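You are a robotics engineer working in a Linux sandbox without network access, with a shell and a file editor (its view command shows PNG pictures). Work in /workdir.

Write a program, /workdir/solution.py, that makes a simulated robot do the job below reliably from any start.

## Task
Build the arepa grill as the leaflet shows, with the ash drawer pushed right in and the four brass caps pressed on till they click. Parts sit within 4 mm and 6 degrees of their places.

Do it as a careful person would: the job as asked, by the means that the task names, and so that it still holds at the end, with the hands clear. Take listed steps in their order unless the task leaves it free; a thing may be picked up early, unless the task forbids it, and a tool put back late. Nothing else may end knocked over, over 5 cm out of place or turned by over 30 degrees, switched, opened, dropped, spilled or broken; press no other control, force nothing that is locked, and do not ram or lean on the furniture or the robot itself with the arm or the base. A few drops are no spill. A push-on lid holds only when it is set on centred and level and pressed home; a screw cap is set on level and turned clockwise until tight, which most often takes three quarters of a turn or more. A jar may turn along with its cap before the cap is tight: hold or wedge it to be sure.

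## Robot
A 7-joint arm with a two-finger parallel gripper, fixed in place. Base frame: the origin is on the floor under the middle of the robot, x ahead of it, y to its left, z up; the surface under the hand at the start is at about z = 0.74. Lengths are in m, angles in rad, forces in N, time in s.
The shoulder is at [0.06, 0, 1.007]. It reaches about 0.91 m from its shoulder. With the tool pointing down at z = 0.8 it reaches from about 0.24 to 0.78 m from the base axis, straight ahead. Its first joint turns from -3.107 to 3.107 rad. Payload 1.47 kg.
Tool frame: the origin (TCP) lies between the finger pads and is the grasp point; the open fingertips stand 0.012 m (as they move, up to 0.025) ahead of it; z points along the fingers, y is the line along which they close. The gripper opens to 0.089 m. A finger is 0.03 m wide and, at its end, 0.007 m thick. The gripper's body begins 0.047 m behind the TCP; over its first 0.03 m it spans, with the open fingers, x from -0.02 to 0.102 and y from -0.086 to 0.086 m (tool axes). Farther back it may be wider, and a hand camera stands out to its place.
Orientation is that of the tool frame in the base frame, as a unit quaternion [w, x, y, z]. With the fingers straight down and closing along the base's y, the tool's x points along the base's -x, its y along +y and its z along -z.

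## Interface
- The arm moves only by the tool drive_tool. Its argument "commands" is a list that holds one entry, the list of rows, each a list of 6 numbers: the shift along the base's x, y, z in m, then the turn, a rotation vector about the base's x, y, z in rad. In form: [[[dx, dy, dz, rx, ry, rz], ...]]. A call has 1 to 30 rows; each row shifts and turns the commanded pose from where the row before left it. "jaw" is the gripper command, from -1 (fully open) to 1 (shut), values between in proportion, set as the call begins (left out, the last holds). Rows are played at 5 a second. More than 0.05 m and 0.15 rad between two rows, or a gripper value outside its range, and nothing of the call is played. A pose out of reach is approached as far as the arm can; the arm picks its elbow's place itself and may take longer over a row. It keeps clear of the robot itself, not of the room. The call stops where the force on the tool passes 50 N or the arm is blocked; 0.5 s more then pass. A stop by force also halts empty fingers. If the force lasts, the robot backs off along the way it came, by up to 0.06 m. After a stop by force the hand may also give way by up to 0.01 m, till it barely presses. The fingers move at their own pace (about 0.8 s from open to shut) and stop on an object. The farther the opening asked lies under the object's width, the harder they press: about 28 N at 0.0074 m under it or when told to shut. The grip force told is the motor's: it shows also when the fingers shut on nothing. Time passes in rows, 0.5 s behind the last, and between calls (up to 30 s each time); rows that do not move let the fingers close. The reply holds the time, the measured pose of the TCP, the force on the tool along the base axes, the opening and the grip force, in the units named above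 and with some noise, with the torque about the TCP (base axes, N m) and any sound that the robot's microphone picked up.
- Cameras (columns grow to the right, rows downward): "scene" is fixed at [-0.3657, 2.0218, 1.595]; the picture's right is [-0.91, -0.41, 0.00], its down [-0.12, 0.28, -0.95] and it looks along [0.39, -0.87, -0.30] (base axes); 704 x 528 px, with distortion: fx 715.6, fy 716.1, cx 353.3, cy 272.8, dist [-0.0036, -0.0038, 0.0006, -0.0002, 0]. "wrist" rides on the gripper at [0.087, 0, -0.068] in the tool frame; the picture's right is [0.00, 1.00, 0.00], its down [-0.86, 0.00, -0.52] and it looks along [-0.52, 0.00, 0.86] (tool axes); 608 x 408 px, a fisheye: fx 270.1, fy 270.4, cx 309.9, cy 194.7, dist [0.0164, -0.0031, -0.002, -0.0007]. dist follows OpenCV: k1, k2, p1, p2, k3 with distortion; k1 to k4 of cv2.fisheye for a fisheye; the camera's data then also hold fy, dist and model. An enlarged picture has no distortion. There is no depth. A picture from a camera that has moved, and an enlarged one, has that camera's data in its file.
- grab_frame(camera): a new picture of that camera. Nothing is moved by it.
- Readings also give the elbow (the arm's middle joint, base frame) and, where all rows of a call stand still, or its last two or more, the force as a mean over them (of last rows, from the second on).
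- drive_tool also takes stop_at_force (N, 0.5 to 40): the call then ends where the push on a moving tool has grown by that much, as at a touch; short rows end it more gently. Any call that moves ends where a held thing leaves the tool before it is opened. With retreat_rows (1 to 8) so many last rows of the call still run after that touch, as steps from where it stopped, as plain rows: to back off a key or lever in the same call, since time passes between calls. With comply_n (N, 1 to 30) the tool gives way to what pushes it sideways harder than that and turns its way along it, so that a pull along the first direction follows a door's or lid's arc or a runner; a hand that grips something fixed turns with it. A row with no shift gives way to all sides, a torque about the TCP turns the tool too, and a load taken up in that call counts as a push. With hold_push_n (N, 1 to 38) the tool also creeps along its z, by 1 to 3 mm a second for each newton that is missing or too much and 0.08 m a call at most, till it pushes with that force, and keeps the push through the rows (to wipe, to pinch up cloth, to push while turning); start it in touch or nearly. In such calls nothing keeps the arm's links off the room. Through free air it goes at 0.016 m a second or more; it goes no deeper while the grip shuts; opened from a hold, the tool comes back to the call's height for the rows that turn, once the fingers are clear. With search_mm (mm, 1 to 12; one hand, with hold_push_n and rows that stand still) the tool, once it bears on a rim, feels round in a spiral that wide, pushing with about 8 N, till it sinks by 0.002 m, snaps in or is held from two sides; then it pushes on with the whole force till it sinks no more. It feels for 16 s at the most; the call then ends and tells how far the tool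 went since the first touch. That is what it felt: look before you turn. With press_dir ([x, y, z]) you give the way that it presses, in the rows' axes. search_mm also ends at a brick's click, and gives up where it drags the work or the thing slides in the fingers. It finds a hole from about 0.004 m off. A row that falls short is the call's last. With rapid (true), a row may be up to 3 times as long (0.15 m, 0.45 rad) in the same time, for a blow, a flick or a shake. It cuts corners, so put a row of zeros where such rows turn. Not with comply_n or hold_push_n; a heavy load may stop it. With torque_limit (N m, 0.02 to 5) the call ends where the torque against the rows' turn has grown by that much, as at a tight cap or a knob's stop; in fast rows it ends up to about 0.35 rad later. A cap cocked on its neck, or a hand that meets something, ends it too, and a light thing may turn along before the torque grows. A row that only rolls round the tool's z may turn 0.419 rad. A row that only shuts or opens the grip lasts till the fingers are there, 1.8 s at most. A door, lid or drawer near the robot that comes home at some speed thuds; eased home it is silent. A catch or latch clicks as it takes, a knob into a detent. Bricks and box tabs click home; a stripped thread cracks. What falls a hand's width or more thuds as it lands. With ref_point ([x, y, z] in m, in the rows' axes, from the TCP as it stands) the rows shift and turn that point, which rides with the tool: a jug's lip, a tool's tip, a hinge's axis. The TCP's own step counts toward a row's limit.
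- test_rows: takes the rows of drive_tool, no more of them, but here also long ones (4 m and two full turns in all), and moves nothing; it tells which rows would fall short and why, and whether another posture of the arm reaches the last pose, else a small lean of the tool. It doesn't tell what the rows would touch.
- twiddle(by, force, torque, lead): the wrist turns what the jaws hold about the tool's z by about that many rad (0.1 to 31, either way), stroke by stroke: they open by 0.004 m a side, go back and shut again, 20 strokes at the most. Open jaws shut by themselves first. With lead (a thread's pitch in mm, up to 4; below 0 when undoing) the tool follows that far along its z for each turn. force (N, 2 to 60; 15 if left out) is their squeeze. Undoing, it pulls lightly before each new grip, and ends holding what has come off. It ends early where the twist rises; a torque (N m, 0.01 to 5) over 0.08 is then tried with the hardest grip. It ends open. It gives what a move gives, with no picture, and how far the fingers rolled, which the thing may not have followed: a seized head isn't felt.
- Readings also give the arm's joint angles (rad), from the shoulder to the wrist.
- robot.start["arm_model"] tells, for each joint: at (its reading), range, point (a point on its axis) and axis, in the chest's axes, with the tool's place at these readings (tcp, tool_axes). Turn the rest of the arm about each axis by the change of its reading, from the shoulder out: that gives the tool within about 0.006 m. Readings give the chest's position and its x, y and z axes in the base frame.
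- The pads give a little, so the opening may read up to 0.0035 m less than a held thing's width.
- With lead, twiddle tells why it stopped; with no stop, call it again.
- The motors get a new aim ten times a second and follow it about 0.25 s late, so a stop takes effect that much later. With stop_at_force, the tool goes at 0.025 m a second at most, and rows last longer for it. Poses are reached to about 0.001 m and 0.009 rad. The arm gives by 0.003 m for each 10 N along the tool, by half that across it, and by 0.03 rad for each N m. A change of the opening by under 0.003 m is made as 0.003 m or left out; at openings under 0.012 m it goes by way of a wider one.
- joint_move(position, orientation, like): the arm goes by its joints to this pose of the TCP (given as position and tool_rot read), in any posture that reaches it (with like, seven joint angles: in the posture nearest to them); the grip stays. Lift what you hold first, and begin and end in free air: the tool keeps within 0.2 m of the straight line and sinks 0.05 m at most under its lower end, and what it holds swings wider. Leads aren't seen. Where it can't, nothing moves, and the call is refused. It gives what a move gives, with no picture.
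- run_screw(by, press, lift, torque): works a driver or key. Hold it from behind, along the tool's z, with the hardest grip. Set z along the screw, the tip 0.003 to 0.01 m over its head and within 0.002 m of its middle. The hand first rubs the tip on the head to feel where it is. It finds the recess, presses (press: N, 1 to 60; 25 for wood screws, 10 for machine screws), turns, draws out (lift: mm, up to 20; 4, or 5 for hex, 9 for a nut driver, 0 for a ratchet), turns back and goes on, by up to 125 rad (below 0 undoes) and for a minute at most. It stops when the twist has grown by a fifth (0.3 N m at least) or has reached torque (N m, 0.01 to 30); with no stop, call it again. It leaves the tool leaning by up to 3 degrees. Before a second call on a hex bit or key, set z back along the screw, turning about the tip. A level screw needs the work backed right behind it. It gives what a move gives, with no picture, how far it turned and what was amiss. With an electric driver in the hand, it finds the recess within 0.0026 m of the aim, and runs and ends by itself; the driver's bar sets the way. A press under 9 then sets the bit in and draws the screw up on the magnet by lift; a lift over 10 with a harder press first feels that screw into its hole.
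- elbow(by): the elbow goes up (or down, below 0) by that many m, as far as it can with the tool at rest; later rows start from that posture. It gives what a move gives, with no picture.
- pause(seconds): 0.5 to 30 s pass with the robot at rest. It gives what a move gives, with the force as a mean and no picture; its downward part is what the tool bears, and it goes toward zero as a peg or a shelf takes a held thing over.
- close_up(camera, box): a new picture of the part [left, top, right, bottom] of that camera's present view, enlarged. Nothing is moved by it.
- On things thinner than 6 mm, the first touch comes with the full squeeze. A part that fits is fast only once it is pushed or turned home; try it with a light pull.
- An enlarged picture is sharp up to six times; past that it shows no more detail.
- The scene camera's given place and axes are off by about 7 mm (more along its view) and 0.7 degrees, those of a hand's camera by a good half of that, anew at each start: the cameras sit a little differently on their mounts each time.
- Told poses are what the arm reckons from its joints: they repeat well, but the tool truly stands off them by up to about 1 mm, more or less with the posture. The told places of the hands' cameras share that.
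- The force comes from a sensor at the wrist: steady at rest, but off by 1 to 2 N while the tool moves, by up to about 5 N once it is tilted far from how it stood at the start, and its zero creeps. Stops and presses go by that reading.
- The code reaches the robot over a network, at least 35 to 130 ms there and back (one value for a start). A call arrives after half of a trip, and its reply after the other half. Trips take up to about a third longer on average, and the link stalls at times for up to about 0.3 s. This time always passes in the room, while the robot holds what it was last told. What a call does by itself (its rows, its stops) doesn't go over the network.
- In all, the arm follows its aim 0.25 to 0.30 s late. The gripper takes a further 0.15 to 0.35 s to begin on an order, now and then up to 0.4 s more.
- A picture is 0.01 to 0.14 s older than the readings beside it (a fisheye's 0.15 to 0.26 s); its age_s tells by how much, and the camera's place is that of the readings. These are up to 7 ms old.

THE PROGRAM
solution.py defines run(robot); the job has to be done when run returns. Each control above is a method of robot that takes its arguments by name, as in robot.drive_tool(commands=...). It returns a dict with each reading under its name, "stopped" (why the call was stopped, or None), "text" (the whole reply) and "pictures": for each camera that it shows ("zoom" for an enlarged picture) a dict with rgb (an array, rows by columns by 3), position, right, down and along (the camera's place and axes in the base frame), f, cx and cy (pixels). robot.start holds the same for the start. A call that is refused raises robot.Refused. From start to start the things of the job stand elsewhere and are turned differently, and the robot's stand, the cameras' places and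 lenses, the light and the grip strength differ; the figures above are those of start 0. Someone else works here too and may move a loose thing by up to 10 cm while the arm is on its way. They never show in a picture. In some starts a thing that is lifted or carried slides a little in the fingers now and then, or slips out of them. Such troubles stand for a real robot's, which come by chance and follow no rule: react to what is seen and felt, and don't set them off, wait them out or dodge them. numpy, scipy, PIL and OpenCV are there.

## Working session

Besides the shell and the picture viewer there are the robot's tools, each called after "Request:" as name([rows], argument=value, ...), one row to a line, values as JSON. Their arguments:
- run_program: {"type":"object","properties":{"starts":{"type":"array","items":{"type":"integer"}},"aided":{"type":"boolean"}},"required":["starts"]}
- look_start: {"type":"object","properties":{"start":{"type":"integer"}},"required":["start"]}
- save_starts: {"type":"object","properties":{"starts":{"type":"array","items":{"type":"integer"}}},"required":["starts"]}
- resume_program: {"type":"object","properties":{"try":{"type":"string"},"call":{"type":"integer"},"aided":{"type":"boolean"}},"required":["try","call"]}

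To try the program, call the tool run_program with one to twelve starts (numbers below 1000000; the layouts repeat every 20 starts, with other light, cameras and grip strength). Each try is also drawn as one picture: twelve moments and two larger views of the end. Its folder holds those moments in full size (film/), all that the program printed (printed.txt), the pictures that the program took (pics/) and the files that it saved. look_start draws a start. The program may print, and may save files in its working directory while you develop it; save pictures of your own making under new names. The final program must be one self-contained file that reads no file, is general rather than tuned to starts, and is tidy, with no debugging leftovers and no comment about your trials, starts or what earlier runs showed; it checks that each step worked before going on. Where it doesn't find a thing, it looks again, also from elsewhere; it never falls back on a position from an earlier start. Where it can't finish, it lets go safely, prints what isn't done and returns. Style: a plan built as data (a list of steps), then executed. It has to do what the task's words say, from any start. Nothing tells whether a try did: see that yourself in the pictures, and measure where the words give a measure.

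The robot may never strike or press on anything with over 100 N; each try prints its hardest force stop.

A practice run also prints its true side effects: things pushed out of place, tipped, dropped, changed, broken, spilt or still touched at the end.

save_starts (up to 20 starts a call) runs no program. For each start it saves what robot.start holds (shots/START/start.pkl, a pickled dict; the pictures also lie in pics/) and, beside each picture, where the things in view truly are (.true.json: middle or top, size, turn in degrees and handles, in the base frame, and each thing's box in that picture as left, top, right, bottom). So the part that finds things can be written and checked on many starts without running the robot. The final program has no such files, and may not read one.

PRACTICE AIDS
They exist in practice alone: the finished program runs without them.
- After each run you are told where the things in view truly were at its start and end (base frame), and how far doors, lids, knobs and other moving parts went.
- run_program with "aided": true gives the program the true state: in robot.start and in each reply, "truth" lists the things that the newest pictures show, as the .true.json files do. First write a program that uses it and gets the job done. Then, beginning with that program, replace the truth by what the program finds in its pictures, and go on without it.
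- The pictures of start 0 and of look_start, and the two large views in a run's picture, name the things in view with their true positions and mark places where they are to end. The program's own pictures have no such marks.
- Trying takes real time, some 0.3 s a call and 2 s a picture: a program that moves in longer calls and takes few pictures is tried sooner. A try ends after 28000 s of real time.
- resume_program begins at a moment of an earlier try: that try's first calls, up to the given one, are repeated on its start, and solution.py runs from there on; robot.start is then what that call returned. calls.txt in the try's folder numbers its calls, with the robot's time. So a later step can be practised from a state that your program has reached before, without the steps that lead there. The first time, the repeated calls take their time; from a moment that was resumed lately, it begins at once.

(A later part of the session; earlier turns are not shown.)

```bash
cd /workdir; cat src/10_geom.py src/20_models.py
```

```text
"""Builds the arepa grill.

The hand camera surveys the bench, and solid models of the kit's parts are fitted to the edges in
its pictures. The steps of the leaflet are listed in PLAN; each is carried out, checked by sight or
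by feel, and tried again where the check fails. Poses are 4 x 4 matrices, lengths are in metres,
except in the parts' models, which are written in millimetres.
"""
import itertools
from collections import namedtuple
from functools import lru_cache

import cv2
import numpy as np
from scipy import ndimage, sparse
from scipy.sparse import csgraph
from scipy.spatial import ConvexHull
from scipy.spatial.transform import Rotation

MM = 0.001
DEG = np.pi / 180


# ---------------------------------------------------------------------------------------- poses

def shift(x=0.0, y=0.0, z=0.0):
    pose = np.eye(4)
    pose[:3, 3] = x, y, z
    return pose


def turn(x=0.0, y=0.0, z=0.0):
    pose = np.eye(4)
    pose[:3, :3] = cv2.Rodrigues(np.array([x, y, z], float))[0]
    return pose


def twist(six):
    return shift(*six[:3]) @ turn(*six[3:6])


def flat(x, y, z, yaw):
    return shift(x, y, z) @ turn(z=yaw)


def inv(pose):
    return np.linalg.inv(pose)


def apply(pose, points):
    return np.asarray(points, float) @ pose[:3, :3].T + pose[:3, 3]


def wrap(angle, period=2 * np.pi):
    return (angle + period / 2) % period - period / 2


def yaw_of(pose):
    return np.arctan2(pose[1, 0], pose[0, 0])


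def tilt_of(pose):
    return np.arccos(np.clip(pose[2, 2], -1, 1))


def unit(vectors):
    return vectors / np.maximum(np.linalg.norm(vectors, axis=-1, keepdims=True), 1e-12)


def step_between(start, end):
    """The shift and the turn, along the base's axes, that lead from one pose to another."""
    spin = Rotation.from_matrix(end[:3, :3] @ start[:3, :3].T).as_rotvec()
    return np.r_[end[:3, 3] - start[:3, 3], spin]


def stepped(pose, step):
    moved = turn(*step[3:]) @ pose
    moved[:3, 3] = pose[:3, 3] + step[:3]
    return moved


def apart(one, other):
    """The distance and the angle between two poses."""
    step = step_between(one, other)
    return np.linalg.norm(step[:3]), np.linalg.norm(step[3:])


# --------------------------------------------------------------------------------------- solids

def box(x, y, z):
    """The corners of a box; each side is a (from, to) pair or a half width."""
    spans = [(-side, side) if np.isscalar(side) else side for side in (x, y, z)]
    return np.array(list(itertools.product(*spans)), float)


def lathe(*rings, sides=24):
    """The corners of a solid that is round about z; each ring is (radius, height)."""
    angles = np.arange(sides) * 2 * np.pi / sides
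    return np.array([(r * np.cos(a), r * np.sin(a), z) for r, z in rings for a in angles])


def mirrored(solids, axes):
    for axis in axes:
        solids = solids + [s * np.where(np.arange(3) == "xyz".index(axis), -1, 1) for s in solids]
    return solids


class Shape:
    """A union of convex solids, each given by its corners in millimetres. The edges of the fillers are
    too regular or too shiny to go by in a picture; they only hide what lies behind them."""

    def __init__(self, solids, fillers=()):
        self.solids, self.traced = [solid * MM for solid in (*solids, *fillers)], len(solids)
        self.corners = np.vstack(self.solids)
        planes, edges, sides, creases, self.first_plane = [], [], [], [], []
        first_corner = 0
        for number, solid in enumerate(self.solids):
            hull = ConvexHull(solid)
            same = np.abs(hull.equations[:, None] - hull.equations[None]).max(axis=2) < 1e-6
            kept, face = np.unique(same.argmax(axis=1), return_inverse=True)
            for i, k in itertools.product(range(len(face)), range(3)):
                j = hull.neighbors[i, k]
                if i < j and face[i] != face[j] and number < self.traced:
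                    edges.append(first_corner + np.delete(hull.simplices[i], k))
                    sides.append((len(planes) + face[i], len(planes) + face[j]))
                    creases.append(hull.equations[i, :3] @ hull.equations[j, :3] < 0.9)
            self.first_plane.append(len(planes))
            planes.extend(hull.equations[kept])
            first_corner += len(solid)
        self.planes, self.edges, self.sides, self.creases = map(np.array, (planes, edges, sides, creases))
        self.middle = (self.corners.min(axis=0) + self.corners.max(axis=0)) / 2
        self.radius = np.linalg.norm(self.corners - self.middle, axis=1).max()

    def beside(self, points, margin):
        """Which points lie within a margin of the shape's bounding box."""
        return (np.abs(points - self.middle) < np.ptp(self.corners, axis=0) / 2 + margin).all(axis=1)

    def distance(self, points):
        """About how far each point lies outside the shape; below zero inside it."""
        heights = points @ self.planes[:, :3].T + self.planes[:, 3]
        return np.maximum.reduceat(heights, self.first_plane, axis=1).min(axis=1)

    def skin(self, spacing):
        """Points spread over the shape's surface."""
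        points = []
        for solid in self.solids:
            for a, b, c in solid[ConvexHull(solid).simplices]:
                n = int(max(np.linalg.norm([b - a, c - b, a - c], axis=1)) / spacing) + 1
                points += [(i * a + j * b + (n - i - j) * c) / n for i in range(n + 1) for j in range(n + 1 - i)]
        points = np.array(points)
        return points[np.unique(np.floor(points / spacing), axis=0, return_index=True)[1]]

    def cast(self, eye, rays):
        """How far each unit ray from the eye runs to the shape, and the normal that it meets."""
        depth, normal = np.full(len(rays), np.inf), np.zeros((len(rays), 3))
        near = np.flatnonzero(np.linalg.norm(np.cross(rays, self.middle - eye), axis=1) < self.radius)
        if len(near):
            slope = rays[near] @ self.planes[:, :3].T
            slope[np.abs(slope) < 1e-12] = 1e-12
            run = -(self.planes[:, :3] @ eye + self.planes[:, 3]) / slope
            inward = np.where(slope < 0, run, -np.inf)
            enter = np.maximum.reduceat(inward, self.first_plane, axis=1)
            leave = np.minimum.reduceat(np.where(slope > 0, run, np.inf), self.first_plane, axis=1)
            depth[near] = np.where((enter < leave) & (enter > 0), enter, np.inf).min(axis=1)
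            normal[near] = self.planes[(inward == depth[near, None]).argmax(axis=1), :3]
        return depth, normal

    def edge_samples(self, eye, spacing):
        """Places along the outlines and creases that face the eye: edge numbers and fractions."""
        facing = (self.planes[:, :3] @ eye + self.planes[:, 3] > 0)[self.sides]
        chosen = np.flatnonzero((facing[:, 0] != facing[:, 1]) | (facing.all(axis=1) & self.creases))
        ends = self.corners[self.edges[chosen]]
        counts = np.round(np.linalg.norm(ends[:, 1] - ends[:, 0], axis=1) / spacing + 0.25).astype(int)
        fractions = [(np.arange(n) + 0.5) / max(n, 1) for n in counts]
        return np.repeat(chosen, counts), np.concatenate(fractions)

# ------------------------------------------------------------------- the kit, in millimetres

SOCKET_X, SOCKET_Y, SOCKET_TOP, PLATE_TOP, STOP_Y, RAIL_X = 105, 70, 34, 12, 65.5, 79.4
TENON, POST_TOP, PEG_TOP = 20, 115, 123
PANEL_TOP, NOTCH_FLOOR, LEDGE_TOP = 94, 84, 28
NOTCHES, CRADLES = [30 * k - 75 for k in range(6)], [28 * k - 70 for k in range(6)]
KNOB_Y, DRAWER_FRONT, DRAWER_BACK, DRAWER_RIM = -68, -45, 79, 16.9
CAP_TOP = 18


def base_solids():
    wall = np.vstack([box(11, (7, 11), (PLATE_TOP, 32.5)), box(11, (8.4, 11), (32.5, SOCKET_TOP))])
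    socket = [apply(flat(SOCKET_X, SOCKET_Y, 0, k * 90 * DEG), wall) for k in range(4)]
    rail = np.vstack([box((RAIL_X - 3.6, RAIL_X + 3.6), (-70, 62), (PLATE_TOP, 20)), box((82, 83), (-87, -70), (PLATE_TOP, 20))])
    stop = box(60, (STOP_Y - 2.5, STOP_Y + 2.5), (PLATE_TOP, 22))
    return [box(124.8, 89.7, (8, PLATE_TOP)), stop, *mirrored([rail], "x"), *mirrored(socket, "xy")]


def post_solids():
    rib = np.vstack([box((2, 11), (2, 11), (TENON, 110)), box((4.2, 11), (4.2, 11), (110, POST_TOP))])
    peg = lathe((4, POST_TOP), (4, PEG_TOP - 1), (3, PEG_TOP), sides=16)
    return [*mirrored([rib], "xy"), box(4, 4, (TENON, POST_TOP)), box(6.7, 6.7, (0, TENON)), peg]


def sheet_solid(half_length, top):
    return np.vstack([box(half_length - 3, 1.5, (0, 3)), box(half_length, 1.5, (3, top))])


def side_solids():
    feet = np.r_[-99.5, np.add.outer(NOTCHES, [-5.5, 5.5]).ravel(), 99.5].reshape(-1, 2)
    tops = np.r_[-99.5, np.add.outer(NOTCHES, [-7.2, 7.2]).ravel(), 99.5].reshape(-1, 2)
    teeth = [np.vstack([box(tuple(foot), 1.5, (NOTCH_FLOOR, 91.5)), box(tuple(top), 1.5, (91.5, PANEL_TOP))])
             for foot, top in zip(feet, tops)]
    return [sheet_solid(99.5, NOTCH_FLOOR), *teeth]


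def drawer_solids():
    length, wall = (DRAWER_FRONT, DRAWER_BACK), (3, DRAWER_RIM)
    walls = [box(74.8, (DRAWER_FRONT + 0.2, DRAWER_FRONT + 2.8), wall), box(74.8, (DRAWER_BACK - 2.8, DRAWER_BACK - 0.2), wall),
             *mirrored([box((72.2, 74.8), (DRAWER_FRONT + 0.2, DRAWER_BACK - 0.2), wall)], "x")]
    knob = np.vstack([box(15 - x, 11 - y, 8.7 - z) for x, y, z in ((0, 3, 3), (3, 0, 3), (3, 3, 0), (1.2, 1.2, 1.2))])
    return [*walls, box(75, length, (0, 3)), knob + (0, KNOB_Y, 10.3), box(4, (-58, DRAWER_FRONT), (7, 13))]


def grate_solids():
    frame = [*mirrored([box((99, 101.8), 56, (0, 20.5))], "x"), *mirrored([box(101.8, (53, 56), (0, 20.5))], "y")]
    return [*frame, box(5.8, 53, (37.5, 43)), *mirrored([box(5.8, (50, 53), (0, 40))], "y")]


def bar_solids():
    rod = lathe((4.2, -79.9), (5.03, -79.1), (5.03, 79.1), (4.2, 79.9))
    collar = lathe((5, 73.3), (7.5, 75.4), (7.5, 77.2), sides=16)
    return [solid[:, [0, 2, 1]] for solid in (rod, *mirrored([collar], "z"))]


def holder_solids():
    spans = np.r_[-84, np.add.outer(CRADLES, [-5.8, 5.8]).ravel(), 84].reshape(-1, 2)
    return [box(87.5, 67.5, (0, 10)), *mirrored([box(tuple(span), (39.8, 49.6), (10, 26)) for span in spans], "y")]


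def cap_solids():
    dome = [(19.33 * np.sin(a), 19.33 * np.cos(a) - 1.33) for a in np.linspace(46.4, 6, 4) * DEG]
    return [lathe((14, 0), *dome, sides=20)]


SHAPES = {
    "base": Shape(base_solids()),
    "post": Shape(post_solids()),
    "side panel": Shape(side_solids()),
    "end panel": Shape([sheet_solid(64.5, PANEL_TOP), box(40, 9.5, (24.5, LEDGE_TOP))]),
    "drawer": Shape(drawer_solids()),
    "grate": Shape(grate_solids(), [box((14 * k - 3.1, 14 * k + 3.1), 56, (0, 2.5)) for k in range(-6, 7)]),
    "bar": Shape(bar_solids()),
    "cap": Shape(cap_solids()),
    "rack": Shape([box(154, 115, (0, 10))]),
    "holder": Shape(holder_solids()),
}


def part_pose(x, y, z, yaw=0):
    return flat(x * MM, y * MM, z * MM, yaw * DEG)


# Where the parts stand in the rack and lie in the bar holder when the kit is unpacked.
PACKED = {
    "rack": [*(("post", part_pose(-124, y, 12)) for y in (-81, -27, 27, 81)),
             *(("end panel", part_pose(x, 6, 10, 90)) for x in (-26, 24)),
             *(("side panel", part_pose(x, 6, 10, 90)) for x in (80, 130))],
    "holder": [("bar", part_pose(x, 0, 25)) for x in CRADLES],
}

FINGER_REACH = ([0, 8, 31, 45, 67, 89], [24.5, 25, 25, 23.5, 19.5, 12])


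def fingertip(opening):
    """How far the fingertips stand ahead of the TCP."""
    return np.interp(opening / MM, *FINGER_REACH) * MM


@lru_cache(maxsize=None)
def finger_shape(opening):
    """The fingers and the front of the gripper's body, in the tool's axes."""
    inner, tip = opening / MM / 2 - 0.3, fingertip(opening) / MM + 0.5
    pad = box(15.5, (inner, inner + 7.6), (tip - 42, tip))
    back = box(9.5, (inner + 6, inner + 14), (tip - 50, tip - 13))
    links = np.vstack([box(16, (inner + 4, inner + 19), (tip - 54, tip - 42)), box(17, (10, 54 + 0.7 * inner), (-55, -44))])
    return Shape(mirrored([pad, back, links], "y") + [box(21, 55, (-77, -47))])


@lru_cache(maxsize=None)
def hand_points(opening):
    """Points on the surface of the hand, and how much room each one needs, in the tool's axes."""
    rear = Shape([np.vstack([box(21, 55, (-77, -47)), lathe((40, -135))]), lathe((46, -230), (40, -135)),
                  box((-58, -36), 17, (-122, -80)), box((72, 106), 15, (-94, -56))])
    points = np.vstack([finger_shape(opening).skin(4 * MM), rear.skin(8 * MM)])
    return points, np.interp(points[:, 2], [-45 * MM, -15 * MM], [5 * MM, 0])


def loaded_shape(name, load):
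    """A thing's shape, with the (name, pose) parts that it carries."""
    solids, fillers = [], []
    for part, pose in [(name, np.eye(4)), *load]:
        traced = 0 if part == "bar" != name else SHAPES[part].traced
        placed = [apply(pose, solid) / MM for solid in SHAPES[part].solids]
        solids, fillers = solids + placed[:traced], fillers + placed[traced:]
    return Shape(solids, fillers)
```

```bash
cd /workdir; cat src/30_vision.py src/35_bench.py
```

```text
# ------------------------------------------------------------------------------------- pictures

class View:
    """One picture, with its lens, its told place, and the (shape, pose) pairs of the hand in it."""

    def __init__(self, picture, hand_shapes, mount_error):
        self.rgb = np.asarray(picture["rgb"])
        self.focal = np.array([picture["f"], picture.get("fy", picture["f"])])
        self.centre = np.array([picture["cx"], picture["cy"]])
        self.fisheye = np.array(picture["dist"]) if picture.get("model") == "fisheye" else None
        self.told = shift(*picture["position"])
        axes = np.column_stack([picture["right"], picture["down"], picture["along"]])
        self.told[:3, :3] = Rotation.from_matrix(axes).as_matrix()
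        self.pose = self.told @ mount_error
        self.hand = hand_shapes
        smooth = cv2.GaussianBlur(self.rgb.astype(np.float32), (0, 0), 0.7)
        self.slopes = [cv2.Sobel(smooth, -1, *order, scale=1 / 8) for order in ((1, 0), (0, 1))]

    def lens(self, points):
        """The pixels of points that are given in the camera's axes."""
        if self.fisheye is None:
            return points[..., :2] / np.maximum(points[..., 2:], 1e-4) * self.focal + self.centre
        across = np.maximum(np.hypot(points[..., 0], points[..., 1]), 1e-12)
        angle = np.arctan2(across, points[..., 2])
        bent = angle * np.polyval(np.r_[self.fisheye[::-1], 1], np.minimum(angle, 1.4) ** 2)
        return points[..., :2] * (bent / across)[..., None] * self.focal + self.centre

    def project(self, points):
        return self.lens(apply(inv(self.pose), points))

    def shows(self, pixels, margin=4):
        size = np.array(self.rgb.shape[1::-1])
        inside = ((pixels > margin) & (pixels < size - 1 - margin)).all(axis=-1)
        if self.fisheye is not None:
            inside &= np.linalg.norm(pixels - self.centre, axis=-1) < 0.47 * size[0]
        return inside

    def first_hits(self, rays, things):
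        """Depth and normal where rays from the camera meet the hand or the (shape, pose) things."""
        depth, normal = np.full(len(rays), np.inf), np.zeros((len(rays), 3))
        for shape, pose in [*things, *self.hand]:
            far, facing = shape.cast(apply(inv(pose), self.pose[:3, 3]), rays @ pose[:3, :3])
            nearer = far < depth
            depth[nearer], normal[nearer] = far[nearer], facing[nearer] @ pose[:3, :3].T
        return depth, normal


def sample(image, pixels):
    """The image's values at an array of pixel places."""
    grid = pixels.reshape(len(pixels), -1, 2).astype(np.float32)
    values = cv2.remap(image, grid, None, cv2.INTER_LINEAR, borderMode=cv2.BORDER_REPLICATE)
    return values.reshape(pixels.shape[:-1] + image.shape[2:])


class Trace:
    """The edges of a posed shape that a view should show, and the picture's edges beside them."""

    PITCH = 9

    def __init__(self, view, shape, pose, others):
        self.view = view
        eye = view.pose[:3, 3]
        pixel = np.linalg.norm(apply(pose, shape.middle) - eye) / view.focal[0]
        edge, fraction = shape.edge_samples(apply(inv(pose), eye), self.PITCH * pixel)
        ends = shape.corners[shape.edges[edge]]
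        along = unit(ends[:, 1] - ends[:, 0]) @ pose[:3, :3].T
        local = ends[:, 0] + (ends[:, 1] - ends[:, 0]) * fraction[:, None]
        points = apply(pose, local)
        pixels = view.project(points)
        aside = np.cross(along, unit(points - eye))
        kept = np.flatnonzero(view.shows(pixels) & (np.linalg.norm(aside, axis=1) > 0.25))
        sight = points[kept] - eye
        distance = np.linalg.norm(sight, axis=1)
        (left, left_face), (right, right_face) = (
            view.first_hits(unit(sight + side * unit(aside[kept])), [(shape, pose), *others])
            for side in (-0.02 * MM, 0.02 * MM))
        unhidden = np.minimum(left, right) > distance - 0.5 * MM
        stands_out = np.maximum(left, right) > distance + 0.7 * MM
        kept = kept[unhidden & (stands_out | ((left_face * right_face).sum(axis=1) < 0.9))]
        self.edge, self.fraction = edge[kept], fraction[kept]
        self.local, self.pixels = local[kept], pixels[kept]
        self.tangent = unit(view.project(points[kept] + 0.1 * MM * along[kept]) - self.pixels)
        self.normal = self.tangent[:, ::-1] * [1, -1]

    def offsets(self, camera_from_shape):
        """How far each sample moves across its edge, in pixels, with the shape posed otherwise."""
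        return ((self.view.lens(apply(camera_from_shape, self.local)) - self.pixels) * self.normal).sum(axis=1)

    def scan(self, reach):
        """For each sample and each offset up to reach: how surely, and just where, an edge runs."""
        across = np.arange(-reach, reach + 1)
        grid = (self.pixels[:, None, None] + across[:, None, None] * self.normal[:, None, None]
                + np.linspace(-4.5, 4.5, 7)[:, None] * self.tangent[:, None, None])
        slope_x, slope_y = (sample(slope, grid) for slope in self.view.slopes)
        cos, sin = self.normal.T.astype(np.float32)[:, :, None, None, None]
        power = ((cos * slope_x + sin * slope_y).mean(axis=2) ** 2).sum(axis=2)
        clutter = ((cos * slope_y - sin * slope_x) ** 2).mean(axis=2).sum(axis=2)
        clutter = ndimage.uniform_filter1d(clutter, 3, axis=1)
        size = np.sqrt(power)
        before, after = np.roll(size, 1, axis=1), np.roll(size, -1, axis=1)
        peak = (size > before) & (size >= after)
        peak[:, [0, -1]] = False
        sure = peak * power / (power + 2 * clutter + 0.3)
        sure *= size / (ndimage.maximum_filter1d(size, 7, axis=1) + 1e-6)
        place = across + peak * 0.5 * (after - before) / np.maximum(2 * size - before - after, 1e-6)
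        return sure ** 2, place


Fit = namedtuple("Fit", "pose support samples")


def best_apart(tries, merit, rates, gap, count=20):
    """The best tries, without those that differ from a better one by less than gap pixels."""
    tries = tries[np.argsort(-merit)[:600]]
    places = tries @ np.linalg.qr(rates, mode="r").T / np.sqrt(len(rates))
    left, chosen = np.ones(len(tries), bool), []
    while left.any() and len(chosen) < count:
        chosen.append(left.argmax())
        left &= np.linalg.norm(places - places[chosen[-1]], axis=1) > gap
    return tries[chosen]


def align(traces, placings, spread, search=True):
    """Finds the numbers that lay the traces on the pictures' edges.

    placings(numbers) gives each trace's shape in its camera's axes, and spread tells how far each
    number is expected to be off zero. Returns the numbers and, for each sample, how well an edge
    bears it out.
    """
    free = np.flatnonzero(spread)
    basis = np.diag(spread)[free]

    def offsets(scaled):
        return np.concatenate([t.offsets(p) for t, p in zip(traces, placings(scaled @ basis))])

    rates = np.column_stack([offsets(0.01 * row) / 0.01 for row in np.eye(len(free))])
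    swing = np.percentile(np.linalg.norm(rates, axis=1), 90)
    reach = int(np.clip(2.2 * swing + 4, 6, 70)) if search else 5
    sure, place = (np.vstack(part) for part in zip(*(t.scan(reach) for t in traces)))
    rows = np.arange(len(sure))
    best = np.zeros(len(free))
    if search:
        rng = np.random.default_rng(0)
        few = rows[::len(rows) // 500 + 1]
        seeds, width = best[None], 1.0
        while True:
            blur = max(1.0, width * swing / (9 if len(free) <= 3 else 5))
            bell = -np.arange(-3 * int(blur), 3 * int(blur) + 1) ** 2 / (2 * blur ** 2)
            field = np.exp(ndimage.grey_dilation(np.log(sure[few] + 1e-6), structure=bell[None]))
            field[:, [0, -1]] = 0
            tries = np.vstack([seeds, rng.choice(seeds, 2000) + width * rng.standard_normal((2000, len(free)))])
            columns = np.clip(np.rint(tries @ rates[few].T).astype(int) + reach, 0, 2 * reach)
            merit = field[np.arange(len(few)), columns].mean(axis=1) * np.exp(-0.01 * (tries ** 2).sum(axis=1))
            seeds = best_apart(tries, merit, rates, blur)
            if width * swing < 1.5:
                break
            width *= 0.45
        best = seeds[0]
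    for blur in (1.5, 1.2, 1.0, 0.8, 0.7, 0.7):
        miss = place - offsets(best)[:, None]
        pull = sure * np.exp(-miss ** 2 / (2 * blur ** 2))
        nearest = pull.argmax(axis=1)
        weight = pull[rows, nearest]
        stiffness = (rates.T * weight) @ rates + np.eye(len(free))
        best = best + np.linalg.solve(stiffness, rates.T @ (weight * miss[rows, nearest]) - best)
    borne = (sure * (np.abs(place - offsets(best)[:, None]) < 1.5)).max(axis=1)
    return best @ basis, np.minimum(borne / 0.4, 1)


def fit(shape, pose, views, spread, others=(), pivot=None, search=True):
    """Moves a shape, from the given pose, onto its edges in the views.

    spread gives the expected shifts and turns along the axes of pivot, a frame within the shape.
    """
    pivot = np.eye(4) if pivot is None else pivot
    borne = np.zeros(0)
    for scale in (1.0, 0.25, 0.0) if search else (0.0,):
        traces = [t for t in (Trace(view, shape, pose, others) for view in views) if len(t.local)]
        if sum(len(t.local) for t in traces) < 8:
            return Fit(pose, 0.0, 0)

        def moved(numbers):
            return pose @ pivot @ twist(numbers) @ inv(pivot)

        numbers, borne = align(traces, lambda n: [inv(t.view.pose) @ moved(n) for t in traces],
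                               np.asarray(spread) * (scale or 0.25), search=scale > 0)
        pose = moved(numbers)
    return Fit(pose, borne.mean(), len(borne))


def fit_mount(views, shape, pose):
    """How the camera truly sits on the hand, from views of one flat-lying thing from several sides.

    Returns the mount's error, the thing's pose, and how well the poorest view bears them out.
    """
    error, spread = np.eye(4), np.r_[4 * MM, 4 * MM, 5 * MM, np.full(3, 0.4 * DEG), 3 * MM, 3 * MM, 0.7 * DEG]
    for scale in (1.0, 0.3, 0.3):
        for view in views:
            view.pose = view.told @ error
        traces = [Trace(view, shape, pose, ()) for view in views]

        def placings(numbers):
            return [inv(view.told @ error @ twist(numbers)) @ pose @ flat(*numbers[6:8], 0, numbers[8]) for view in views]

        numbers, borne = align(traces, placings, scale * spread)
        error, pose = error @ twist(numbers), pose @ flat(*numbers[6:8], 0, numbers[8])
    shares = np.split(borne, np.cumsum([len(trace.local) for trace in traces])[:-1])
    return error, pose, min(share.mean() for share in shares)

# ------------------------------------------------------------------------- the bench from above

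CELL = 2.5 * MM
GRID_X, GRID_Y = np.arange(0.15, 1.1, CELL), np.arange(-0.85, 0.85, CELL)
GRID = np.stack(np.meshgrid(GRID_X, GRID_Y, indexing="ij"), axis=-1)


def cell_of(points):
    cells = np.rint((np.asarray(points)[..., :2] - GRID[0, 0]) / CELL).astype(int)
    return np.clip(cells, 0, np.array(GRID.shape[:2]) - 1)


def values_at(grid, points):
    return grid[tuple(np.moveaxis(cell_of(points), -1, 0))]


def disc(radius):
    cells = int(round(radius / CELL))
    return (np.hypot(*np.mgrid[-cells:cells + 1, -cells:cells + 1]) <= cells + 0.3).astype(np.uint8)


def grown(mask, radius):
    return cv2.dilate(mask.astype(np.uint8), disc(radius)) > 0


def shrunk(mask, radius):
    return ~grown(~mask, radius)


def filled(size, cells):
    """A mask of the convex hull of some cells."""
    hull = cv2.convexHull(np.ascontiguousarray(cells[:, ::-1], np.int32))
    return cv2.fillConvexPoly(np.zeros(size, np.uint8), hull, 1) > 0


def footprint(shape, pose):
    return np.any([filled(GRID.shape[:2], cell_of(apply(pose, solid))) for solid in shape.solids], axis=0)


def hidden_by(view, things):
    """The pixels of a view that the (shape, pose) things cover."""
    mask = np.zeros(view.rgb.shape[:2], bool)
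    for shape, pose in things:
        for solid in shape.solids:
            points = np.vstack([solid] + [(solid + corner) / 2 for corner in solid[:16]])
            pixels = np.clip(view.project(apply(pose, points)), -2000, 2000)
            mask |= filled(mask.shape, np.rint(pixels[:, ::-1]))
    return mask


def distance_from(mask):
    """How far each cell lies from the mask; below zero within it."""
    if not mask.any():
        return np.ones(mask.shape)
    return CELL * (ndimage.distance_transform_edt(~mask) - ndimage.distance_transform_edt(mask))


def tint(colours, one, other):
    return np.log((colours[..., one] + 6) / (colours[..., other] + 6))


def top_view(view, height, hiders=()):
    """A view's colours on a level plane, and how near it was to each cell (zero where it didn't see)."""
    points = np.dstack([GRID, np.full(GRID.shape[:2], height)])
    pixels = view.project(points)
    hidden = ndimage.maximum_filter(hidden_by(view, [*view.hand, *hiders]), 9)
    seen = view.shows(pixels) & (sample(hidden.astype(np.float32), pixels) == 0)
    colours = sample(cv2.GaussianBlur(view.rgb.astype(np.float32), (0, 0), 0.8), pixels)
    return colours, seen / np.linalg.norm(points - view.pose[:3, 3], axis=2)


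def darkened(colours, painted):
    """Where it is much darker than the paint round about."""
    light, weight = np.log(colours[..., 1] + 6), painted
    for _ in range(3):
        total, count = (cv2.GaussianBlur(part.astype(np.float32), (0, 0), 24) for part in (light * weight, weight))
        usual = total / (count + 1e-6)
        weight = painted & (light > usual - 0.15)
    return cv2.GaussianBlur(light - usual, (0, 0), 1.5) < -0.33


class Bench:
    """What some views show of the bench: its painted top, and the things that lie on it."""

    PLANE = 12 * MM

    def __init__(self, views, height):
        self.views, self.height = views, height
        colours, nearness = map(np.array, zip(*(top_view(view, height + self.PLANE) for view in views)))
        nearest = nearness.argmax(axis=0)[None]
        self.colours = np.take_along_axis(colours, nearest[..., None], axis=0)[0]
        self.seen = nearness.max(axis=0) > 0
        near = nearness.max(axis=0) > np.percentile(nearness.max(axis=0)[self.seen], 50)
        self.paint = np.percentile(tint(self.colours, 0, 1)[near], 20)
        painted = (nearness > 0) & (tint(colours, 0, 1) < 0.42 * self.paint)
        bare = np.array([mask & ~darkened(image, mask) for image, mask in zip(colours, painted)])
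        self.covered = self.seen & ~np.take_along_axis(bare, nearest, axis=0)[0]

    def top_and_clutter(self, things):
        """The cells of the bench's top, and those where something other than the given things stands."""
        seen = bare = np.zeros_like(self.seen)
        for view in self.views:
            colours, nearness = top_view(view, self.height, things)
            seen, bare = seen | (nearness > 0), bare | (nearness > 0) & (tint(colours, 0, 1) < 0.4 * self.paint)
        patches, count = ndimage.label(shrunk(grown(bare, 5 * MM), 20 * MM))
        sizes = np.bincount(patches.ravel())
        top = grown(filled(bare.shape, np.argwhere((patches > 0) & (sizes[patches] > 0.05 * sizes[1:].max()))), 15 * MM)
        return top, grown(shrunk(seen & ~bare & shrunk(top, 10 * MM), 12 * MM), 12 * MM)

    def candidates(self, name, taken, count):
        """The likeliest poses of a large part that lies flat, going by its outline alone."""
        covered = (self.covered & ~taken).astype(np.float32)[::2, ::2]
        bare = (self.seen & ~self.covered).astype(np.float32)[::2, ::2]
        yaws, scores = np.arange(0, 360 if name == "drawer" else 180, 5) * DEG, []
        for yaw in yaws:
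            inside = np.any([filled((91, 91), np.rint(apply(turn(z=yaw), solid)[:, :2] / (2 * CELL)) + 45)
                             for solid in SHAPES[name].solids], axis=0)
            whole = ndimage.binary_closing(inside, iterations=2)
            rim = ndimage.binary_dilation(whole, iterations=4) & ~ndimage.binary_dilation(whole)
            border = whole & ~ndimage.binary_erosion(whole, iterations=4)
            inner = inside / inside.sum() + border / border.sum()
            scores.append(cv2.filter2D(covered, -1, inner / 2) + cv2.filter2D(bare, -1, rim / rim.sum()))
        scores = np.array(scores)
        peaks = np.argwhere((scores == ndimage.maximum_filter(scores, (7, 9, 9), mode="wrap")) & (scores > 1.15))
        peaks = peaks[np.argsort(-scores[tuple(peaks.T)])[:count]]
        return [(flat(*GRID[2 * i, 2 * j], self.height, yaws[k]), scores[k, i, j] / 2) for k, i, j in peaks]

    def find(self, name, shape, others=()):
        """The pose of a large part, in a list that is empty if it isn't there; the others are (shape, pose)
        pairs that are known already."""
        taken = np.any([np.zeros_like(self.seen)] + [footprint(*other) for other in others], axis=0)
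        best, best_merit = [], 0.3
        for start, outline in self.candidates(name, taken, 4):
            views = sorted(self.views, key=lambda view: apart(view.pose, start)[0])[:2]
            for half_turn in (0, np.pi) if name in ("base", "rack") else (0,):
                found = fit(shape, start @ turn(z=half_turn), views, [7 * MM, 7 * MM, 0, 0, 0, 3 * DEG])
                if found.support * outline > best_merit:
                    best, best_merit = [found.pose], found.support * outline
        return best

    def caps(self, others):
        """The poses of the brass caps that lie about clear of the other things, the surest first."""
        taken = grown(np.any([footprint(*other) for other in others], axis=0), 5 * MM)
        brass = (tint(self.colours, 1, 2) > 0.45) & (np.abs(tint(self.colours, 0, 1) - 0.1) < 0.4)
        inside = disc(12 * MM)
        ring = disc(27 * MM) - np.pad(disc(20 * MM), 3)
        score = (cv2.filter2D((brass & self.seen & ~taken).astype(np.float32), -1, inside / inside.sum())
                 - cv2.filter2D((self.covered & ~taken).astype(np.float32), -1, ring / ring.sum()))
        score = ndimage.gaussian_filter(score, 1)
        peaks = np.argwhere((score == ndimage.maximum_filter(score, 11)) & (score > 0.25))
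        return [shift(*GRID[i, j], self.height) for i, j in peaks[np.argsort(-score[tuple(peaks.T)])]
                if np.linalg.norm(GRID[i, j] - SHOULDER[:2]) < 0.85]
```

```bash
cd /workdir; cat src/40_arm.py src/45_scene.py
```

```text
# ------------------------------------------------------------------------------------------ arm

FULL_OPENING = 0.0888
SHOULDER = np.array([0.06, 0.0, 1.007])
CAMERA_SLANT = 31 * DEG
STILL = np.zeros(6)


class Trouble(Exception):
    """A step did not go as it should."""


def hand(point, yaw, lean=0.0):
    """A tool pose, fingers down. The camera is on the side that yaw points to; lean swings the
    fingers toward that side."""
    return flat(*point, yaw) @ turn(x=np.pi) @ turn(y=lean)


def heading(tool):
    """The yaw of a tool pose."""
    return np.arctan2(tool[0, 1], -tool[1, 1])


def bearing(pose):
    """The direction from the shoulder to a pose, seen from above."""
    return np.arctan2(pose[1, 3], pose[0, 3] - SHOULDER[0])


def wrist_roll(tool):
    """About how far the last joint is turned in this pose."""
    return wrap(bearing(tool @ shift(z=-0.2)) - heading(tool))


def stretch(tool):
    """How far the wrist is from the shoulder in this pose."""
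    axis = tool[:3, 2]
    out = tool[:3, 3] - 0.247 * axis - SHOULDER
    return np.hypot(np.linalg.norm(np.cross(out, axis)) - 0.076, out @ axis)


def within_reach(tool):
    return 0.14 < stretch(tool) < 0.638 and abs(wrist_roll(tool)) < 163 * DEG


def pulled_in(tool):
    """The pose, shifted level toward the arm's base, or away from it, as far as the reach demands."""
    for _ in range(100):
        if 0.16 < stretch(tool) < 0.638:
            break
        tool = shift(*np.sign(0.4 - stretch(tool)) * 4 * MM * unit(tool[:2, 3] - SHOULDER[:2])) @ tool
    return tool


class Arm:
    """The robot's controls in terms of poses."""

    def __init__(self, robot):
        self.robot = robot
        self.read(robot.start)
        self.aim = self.pose
        self.mount_error = np.eye(4)
        self.wide = View(robot.start["pictures"]["wrist"], [], self.mount_error)
        self.mount = inv(self.pose) @ self.wide.told

    def read(self, reply):
        self.pose = shift(*reply["position"])
        self.pose[:3, :3] = Rotation.from_quat(np.roll(reply["tool_rot"], -1)).as_matrix()
        self.opening = reply["grip_width"]
        self.force = np.array(reply.get("mean force", reply["wrist_force"]))
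        self.twisted, self.roll = abs(reply["joint angles"][2]) > 1.3, reply["joint angles"][-1]
        self.stopped, self.text = reply["stopped"], reply["text"]

    def drive(self, rows, **options):
        """Plays the rows; tells whether all of them were played."""
        for first in range(0, len(rows), 30):
            some = rows[first:first + 30]
            self.read(self.robot.drive_tool(commands=[[list(map(float, row)) for row in some]], **options))
            if self.stopped or "out of reach" in self.text:
                self.aim = self.pose
                if self.stopped:
                    return False
                raise Trouble("a pose is out of reach")
            for row in some:
                self.aim = stepped(self.aim, row)
        return True

    def rows_through(self, goals, pace):
        """Rows that lead through the poses, each leg eased in and out, within the wrist's roll."""
        rows, start, roll = [], self.aim, self.roll
        for goal in goals:
            swing = wrap(heading(goal) - heading(start))
            roll += wrap(wrist_roll(goal) - wrist_roll(start) + swing) - swing
            if abs(roll) > 185 * DEG:
                swing, roll = swing + np.sign(roll) * 2 * np.pi, wrap(roll)
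            rest = step_between(start, stepped(goal, np.r_[0, 0, 0, 0, 0, -swing]))
            count = int(max(np.linalg.norm(rest[:3]) / 0.048, (abs(swing) + np.linalg.norm(rest[3:])) / 0.145) / pace) + 1
            shares = np.r_[0.5, np.ones(count - 1), 0.5] if count > 1 else np.ones(1)
            last = start
            for done in np.cumsum(shares) / shares.sum():
                here = stepped(stepped(start, rest * done), np.r_[0, 0, 0, 0, 0, swing * done])
                rows.append(step_between(last, here))
                last = here
            start = goal
        return rows

    def move(self, *goals, pace=1.0, opening=None):
        """Goes through free air and comes to rest."""
        options = {} if opening is None else {"jaw": 1 - 2 * opening / FULL_OPENING}
        if not self.drive(self.rows_through(goals, pace) + [STILL, STILL], **options):
            raise Trouble("the arm was stopped on its way")
        self.aim = self.pose

    def settle(self, goal):
        """Goes through free air to a pose near by, and corrects what is left over."""
        for _ in range(3):
            distance, angle = apart(self.pose, goal)
            if distance < 0.6 * MM and angle < 0.5 * DEG:
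                break
            self.move(goal, pace=0.5)

    def feel(self, goal, force, stride=5 * MM, **options):
        """Goes straight and slowly toward a pose till the push has grown by force; tells whether
        it got there."""
        step = step_between(self.aim, goal)
        count = int(max(np.linalg.norm(step[:3]) / stride, np.linalg.norm(step[3:]) / 0.05)) + 1
        return self.drive([step / count] * count, stop_at_force=force, **options)

    def grip(self, opening):
        self.drive([STILL], jaw=1 - 2 * opening / FULL_OPENING)

    def unfold(self, goal):
        """Goes to a pose with the elbow straight up, whatever the posture was."""
        like = [float(bearing(goal)), 0, 0, 1.5, 0, 1.5, float(wrist_roll(goal))]
        orientation = np.roll(Rotation.from_matrix(goal[:3, :3]).as_quat(), 1)
        self.read(self.robot.joint_move(position=goal[:3, 3].tolist(), orientation=orientation.tolist(), like=like))
        self.aim = self.pose

    def view(self, picture):
        return View(picture, [(finger_shape(round(self.opening, 3)), self.pose)], self.mount_error)

    def look(self):
        """The hand camera's whole picture."""
        self.wide = self.view(self.robot.grab_frame(camera="wrist")["pictures"]["wrist"])
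        self.mount = inv(self.pose) @ self.wide.told
        return self.wide

    def look_at(self, points, margin=8):
        """An enlarged picture that holds the points."""
        size = np.array(self.wide.rgb.shape[1::-1])
        pixels = self.wide.lens(apply(inv(self.pose @ self.mount @ self.mount_error), points))
        pixels = np.clip(pixels, self.wide.centre - 190, self.wide.centre + 190)
        middle = (pixels.min(axis=0) + pixels.max(axis=0)) / 2
        half = np.maximum(np.ptp(pixels, axis=0) / 2 + margin, 45)
        frame = np.r_[np.maximum(middle - half, 0), np.minimum(middle + half, size)]
        return self.view(self.robot.close_up(camera="wrist", box=[int(v) for v in frame])["pictures"]["zoom"])

# ------------------------------------------------------------------------------- what is known

class Thing:
    """A part or a fixture. Its pose is kept relative to what carries it, if anything does."""

    def __init__(self, name, pose, carrier=None):
        self.name, self.shape, self.carrier = name, SHAPES[name], carrier
        self.pose = pose

    @property
    def pose(self):
        return self.local if self.carrier is None else self.carrier.pose @ self.local

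    @pose.setter
    def pose(self, pose):
        self.local = pose if self.carrier is None else inv(self.carrier.pose) @ pose

    def hand_over(self, carrier):
        pose, self.carrier = self.pose, carrier
        self.pose = pose

    def corners(self):
        return apply(self.pose, self.shape.corners)


class Scene:
    """The things of the job, the bench's top, and the clutter that has to be left alone."""

    def __init__(self, height):
        self.height, self.things = height, []
        self.to_edge = self.to_clutter = np.ones(GRID.shape[:2])

    def named(self, *names):
        return [thing for thing in self.things if thing.name in names]

    def group(self, thing):
        """A thing and all that it carries."""
        return [other for other in self.things if thing in (other, other.carrier)]

    def group_shape(self, thing):
        return loaded_shape(thing.name, [(other.name, other.local) for other in self.things if other.carrier is thing])

    def solids(self, without=()):
        return [(thing.shape, thing.pose) for thing in self.things if thing not in without]

    def cover(self, things):
        return np.any([np.zeros(GRID.shape[:2], bool)] + [footprint(t.shape, t.pose) for t in things], axis=0)

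    def room(self, tool, opening, solids):
        """How much room the hand has to spare among the solids, the clutter and the bench."""
        points, needed = hand_points(round(opening, 3))
        points = apply(tool, points)
        above = points[:, 2] - self.height
        aside = values_at(self.to_clutter, points)
        gaps = np.minimum(above, np.maximum(aside - 10 * MM, above - np.clip(0.08 - 2 * aside, 0.08, 0.22)))
        for shape, pose in solids:
            local = apply(inv(pose), points)
            near = np.flatnonzero(shape.beside(local, 20 * MM))
            gaps[near] = np.minimum(gaps[near], shape.distance(local[near]))
        return (gaps - needed).min()


# ---------------------------------------------------------------------------------------- grips

# pose: the tool's pose in the part. strain: the same while a slot still holds the part askew.
Grip = namedtuple("Grip", "cost pose strain width opening")


def grips(point, yaws, width, opening, leans=(0,), cost=0.0):
    """Grips with the fingertips at a point of a part; millimetres and degrees."""
    poses = [(lean, hand(np.array(point) * MM, yaw * DEG, lean * DEG) @ shift(z=-fingertip(width * MM)))
             for yaw in yaws for lean in leans]
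    return [Grip(cost + abs(lean) / 30, pose, pose, width * MM, opening * MM) for lean, pose in poses]


def panel_grips():
    """Grips on a panel's top edge. Those that lean, sit off centre or use up the slot's play reach farther."""
    found = []
    for yaw, (lean, depth), offset in itertools.product((0, 180), ((0, 32), (25, 24), (45, 15)), (0, 25)):
        along = (25 * np.sin(lean * DEG) - offset) * np.cos(yaw * DEG)
        plain = grips((along, 0, PANEL_TOP - depth), [yaw], 3, 26, [lean], offset / 25)[0]
        found.append(plain)
        for side, skew in itertools.product((-1, 1), (0, 4, 8, 11)):
            pivot = shift(*plain.pose[:3, 3])
            strain = (turn(x=side * 2.5 * DEG) @ pivot @ turn(z=side * np.cos(yaw * DEG) * skew * DEG)
                      @ inv(pivot) @ plain.pose)
            found.append(plain._replace(cost=plain.cost + 0.7 + skew / 5, strain=strain))
    return found


def wall_grips():
    """Grips on the drawer's walls; they do to carry it, but not to slide it in."""
    walls = [((0, DRAWER_BACK - 1.3), 0, 1.0), ((0, DRAWER_FRONT + 1.3), 0, 1.0), ((73.5, 14), 90, 0.8), ((-73.5, 14), 90, 0.8)]
    found = []
    for (middle, along, length), side, lean, offset in itertools.product(walls, (0, 180), (0, 20, 35, 48), (0, 20, 42)):
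        yaw = (along + side) * DEG
        x, y = np.array(middle) + (12 - offset * length) * np.array([np.cos(yaw), np.sin(yaw)])
        found += grips((x, y, 4.5 + 15 * np.sin(lean * DEG)), [along + side], 2.6, 26, [lean], 0.5 + offset / 25)
    return found


def rib_grips(sense):
    """Grips on the ribs of the base. A pinch does to slide it (sense 0) but not to turn it; for that the
    fingers stay apart, and bear on the rib from either side like a spanner."""
    found = []
    for middle, along, width in (((0, STOP_Y), 0, 5), ((RAIL_X, 0), 90, 7.2), ((-RAIL_X, 0), 90, 7.2)):
        for yaw, offset in itertools.product((along, along + 180), [0] if sense else range(-40, 41, 20)):
            point = apply(flat(*middle, PLATE_TOP + 2, along * DEG), [offset, 0, 0])
            if sense:
                bearing_on, loose = grips(point, (yaw + 62 * sense, yaw + 48 * sense), 70, 70)
                found.append(bearing_on._replace(strain=loose.pose))
            else:
                found += grips(point, [yaw], width, 26)
    return found


# grips: those with which the part can be put in its place. turns: the yaws that leave it looking the
# same. entry: how far above its seat it meets the grill. play: how far above its seat it may be let
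# go. lift: how far it is drawn out of its packing.
Kind = namedtuple("Kind", "grips turns entry play lift")
QUARTERS, HALVES, TWELFTHS = range(0, 360, 90), (0, 180), range(0, 360, 30)
KINDS = {
    "post": Kind(grips((0, 0, 78), QUARTERS, 22, 42), QUARTERS, 20 * MM, 9 * MM, 25 * MM),
    "side panel": Kind(panel_grips(), HALVES, 95 * MM, 12 * MM, 25 * MM),
    "end panel": Kind(panel_grips(), HALVES, 95 * MM, 12 * MM, 25 * MM),
    "drawer": Kind(grips((0, KNOB_Y - 5, 7.5), [-90], 30, 50, (-18,)), [0], 10 * MM, 25 * MM, 10 * MM),
    "grate": Kind(grips((0, 0, 22), (90, 270), 11.4, 40, (0, 20)), HALVES, 67 * MM, 12 * MM, 10 * MM),
    "bar": Kind(grips((0, 0, -6), (90, 270), 9.8, 20), HALVES, 10 * MM, 5.5 * MM, 15 * MM),
    "cap": Kind(grips((0, 0, 3), TWELFTHS, 28, 48), TWELFTHS, 8 * MM, 6.5 * MM, 10 * MM),
}
CARRYING_GRIPS = {name: kind.grips for name, kind in KINDS.items()} | {"drawer": KINDS["drawer"].grips + wall_grips()}
BACK_OFF = shift(z=-58 * MM)


def usable(scene, grip, tool, solids, rise):
    """Whether the hand can come to a pose, work there, and rise from it."""
    return (all(within_reach(pose) for pose in (tool, tool @ BACK_OFF, shift(z=rise) @ tool))
            and scene.room(tool, grip.opening, solids) > 0)


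def choose_grip(scene, part, choices, goals, start=None):
    """The best grip that serves where the part is and at one of the goals, with that goal; or None."""
    kind, others = KINDS[part.name], scene.solids(without=[part])
    start = part.pose if start is None else start
    pairs = [(grip.cost + 0.3 * abs(wrist_roll(start @ grip.pose)) + 0.3 * abs(wrist_roll(goal @ grip.pose)), i, j)
             for i, grip in enumerate(choices) if within_reach(start @ grip.strain) for j, goal in enumerate(goals)]
    ruled_out = set()
    for _, i, j in sorted(pairs):
        grip, goal = choices[i], goals[j]
        if i in ruled_out or not usable(scene, grip, start @ grip.strain, [*others, (part.shape, start)], kind.lift):
            ruled_out.add(i)
        elif usable(scene, grip, goal @ grip.pose, [*others, (part.shape, goal)], kind.entry + 20 * MM):
            return grip, goal
    return None


# ------------------------------------------------------------------------- room on the bench

COARSE = GRID[::2, ::2]


def lattice(x, y, spacing=12):
    """Points that fill a rectangle, given as for box()."""
    (x0, y0, _), (x1, y1, _) = box(x, y, 0)[[0, -1]]
    xs, ys = (np.linspace(a, b, int((b - a) / spacing) + 2) for a, b in ((x0, x1), (y0, y1)))
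    return MM * np.array([(x, y, 0) for x in xs for y in ys])


def least_under(field, points, yaws):
    """For each yaw and each coarse cell: the field's least value under the points, laid there."""
    field, result = field[::2, ::2].astype(np.float32), []
    for yaw in yaws:
        cells = np.rint(apply(turn(z=yaw), points)[:, :2] / (2 * CELL)).astype(int)
        kernel = np.zeros([2 * np.abs(cells).max() + 1] * 2, np.uint8)
        kernel[tuple((cells + len(kernel) // 2).T)] = 1
        result.append(cv2.erode(field, kernel))
    return np.array(result)


def free_spots(scene, part, kept_free):
    """Poses in which a part can lie on the bench with room round it, the nearest first."""
    others = [thing for thing in scene.things if thing is not part]
    field = np.minimum.reduce([distance_from(scene.cover(others)), distance_from(kept_free) + 15 * MM,
                               scene.to_clutter - 15 * MM, scene.to_edge + 10 * MM])
    low, high = part.shape.corners.min(axis=0) / MM, part.shape.corners.max(axis=0) / MM
    yaws = yaw_of(part.pose) + (np.zeros(1) if part.name == "cap" else np.array(TWELFTHS) * DEG)
    room = least_under(field, lattice((low[0], high[0]), (low[1], high[1])), yaws)[:, ::4, ::4]
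    places = COARSE[::4, ::4]
    out = np.linalg.norm(places - SHOULDER[:2], axis=2)
    cost = (np.linalg.norm(places - part.pose[:2, 3], axis=2) + 0.05 * np.abs(wrap(yaws - yaws[0]))[:, None, None]
            + 10 * np.maximum(45 * MM - room, 0) + 3 * np.maximum(out - 0.58, 0))
    spots = np.argwhere((room > 10 * MM) & (out > 0.28) & (out < 0.78))
    return [flat(*places[i, j], scene.height, yaws[k]) for k, i, j in spots[np.argsort(cost[tuple(spots.T)])]]


BASE_AREA = lattice(125, 90)
LANE_AREA = lattice(78, (-245, -90))
DRAWER_SEAT = part_pose(0, STOP_Y - 2.5 - DRAWER_BACK, PLATE_TOP)
DRAWER_RUN = 145 * MM


def workable(base, spare=0):
    """Whether the arm reaches all of the grill, and can slide the drawer in, with the base so posed."""
    knob = base @ DRAWER_SEAT @ KINDS["drawer"].grips[0].pose
    entry = base @ shift(y=-DRAWER_RUN, z=0.06) @ DRAWER_SEAT @ KINDS["drawer"].grips[0].pose
    corners = apply(base, box(SOCKET_X, SOCKET_Y, (240, 240))[::2] * MM)
    return (max(abs(wrist_roll(knob)), abs(wrist_roll(entry))) < (160 - 10 * spare) * DEG
            and 0.17 + 0.02 * spare < stretch(entry) < 0.6
            and all(stretch(hand(corner, 0)) < 0.62 - 0.02 * spare for corner in corners))


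SENSES = (None, 0, 1, -1)


def shortest_ways(allowed, toll, start):
    """The cost of the way from start to each allowed (yaw, x, y) cell, and the node before each node.

    Each cell has a node for each of the SENSES: let go, being slid, being turned left, or right."""
    count = len(toll)
    nodes, cells = np.full(allowed.shape, -1, np.int32), np.arange(count, dtype=np.int32)
    nodes[allowed] = cells
    ends = np.tile(cells[:, None], (len(SENSES), 1, 10))
    lengths = np.full(ends.shape, 0.1)
    for layer, sense in list(enumerate(SENSES))[1:]:
        ends[0, :, layer] += layer * count
        for link, move in enumerate(itertools.product([sense], (-1, 0, 1), (-1, 0, 1))):
            end = np.roll(nodes, np.negative(move), axis=(0, 1, 2))[allowed]
            end = np.where(end < 0, cells, end)
            ends[layer, :, link] = layer * count + end
            lengths[layer, :, link] = np.linalg.norm(np.multiply(move, (8, 5, 5))) * MM * toll[end]
    graph = sparse.csr_matrix((lengths.ravel(), ends.ravel(), np.arange(0, ends.size + 1, 10, dtype=np.int32)))
    way, before = csgraph.dijkstra(graph, indices=nodes[start], return_predecessors=True)
    return way[:count], before


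def base_route(scene):
    """The legs, each a sense and a list of poses, by which the base is brought to where it can be built
    up with the drawer's lane free.

    The route keeps off what is fixed. Caps and the grate are gone round where that is cheap."""
    base = scene.named("base")[0]
    about = [thing for thing in scene.things if thing not in scene.group(base)]
    yaws = yaw_of(base.pose) + np.arange(0, 360, 5) * DEG
    fixed = scene.cover([thing for thing in about if thing.name not in ("cap", "grate")])
    fixed = np.minimum(distance_from(fixed), scene.to_clutter - 10 * MM)
    grate = distance_from(scene.cover([thing for thing in about if thing.name == "grate"]))
    room, inland = least_under(fixed, BASE_AREA, yaws), scene.to_edge[::2, ::2]
    start = (0, *np.rint((base.pose[:2, 3] - COARSE[0, 0]) / (2 * CELL)).astype(int))
    allowed = ((room > min(room[start], 3 * MM) - 3 * MM) & (inland > min(0.09, inland[start[1:]] - 5 * MM))
               & (np.linalg.norm(COARSE - base.pose[:2, 3], axis=2) < 0.22))
    k, i, j = np.nonzero(allowed)
    places, angles = COARSE[i, j] - COARSE[start[1:]] + base.pose[:2, 3], yaws[k]

    def lack(field, area, wanted):
        return np.clip(1 - least_under(field, area, yaws)[allowed] / wanted, 0, 1) ** 2

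    def caps_near(area, wanted):
        count = 0
        for cap in (thing for thing in about if thing.name == "cap"):
            local = ((cap.pose[:2, 3] - places) @ [1, 1j]) * np.exp(-1j * angles)
            local = np.column_stack([local.real, local.imag])
            gap = np.linalg.norm(local - np.clip(local, area[0, :2], area[-1, :2]), axis=1)
            count = count + np.clip((wanted - gap) / (12 * MM) + 1, 0, 1)
        return count

    toll = (1 + 25 * np.clip(1 - room[allowed] / 0.02, 0, 1.5) ** 2 + 6 * caps_near(BASE_AREA, 0.022)
            + 8 * lack(grate, BASE_AREA, 0.02))
    way, before = shortest_ways(allowed, toll, start)
    unfit = (6 * lack(fixed, BASE_AREA, 0.025) + 12 * lack(fixed, LANE_AREA, 0.025)
             + 8 * lack(scene.to_clutter, BASE_AREA, 0.04) + 6 * lack(scene.to_edge, BASE_AREA, 0.015)
             + 0.5 * (caps_near(BASE_AREA, 0.056) + caps_near(LANE_AREA, 0.022))
             + lack(grate, BASE_AREA, 0.02) + lack(grate, LANE_AREA, 0.02) + 0.5 * (way > 0))
    goals = np.flatnonzero((np.abs(wrap(angles + 90 * DEG)) < 70 * DEG) & np.isfinite(way))
    for node in goals[np.argsort((way + unfit)[goals])]:
        if workable(flat(*places[node], scene.height, angles[node]), spare=way[node] > 0):
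            path, legs = [node], []
            while before[path[0]] >= 0:
                path.insert(0, before[path[0]])
            for sense, leg in itertools.groupby(path, lambda node: SENSES[node // len(way)]):
                cells = np.array(list(leg)) % len(way)
                steps = np.pad(np.column_stack([places[cells], np.unwrap(angles[cells])]), ((2, 2), (0, 0)), mode="edge")
                steps = ndimage.gaussian_filter1d(steps, 1.2, axis=0)
                legs.append((sense, [flat(x, y, scene.height, yaw) for x, y, yaw in steps]))
            return legs[1::2]
    raise Trouble("there is no room to build the grill")


def working_area(route):
    """The cells that the base sweeps along some poses, and those that the hand needs round the last."""
    def area(pose, points):
        return filled(GRID.shape[:2], cell_of(apply(pose, points)))

    swept = grown(np.any([area(pose, BASE_AREA) for pose in route], axis=0) | area(route[-1], LANE_AREA), 12 * MM)
    return swept, grown(area(route[-1], BASE_AREA), 40 * MM)
```

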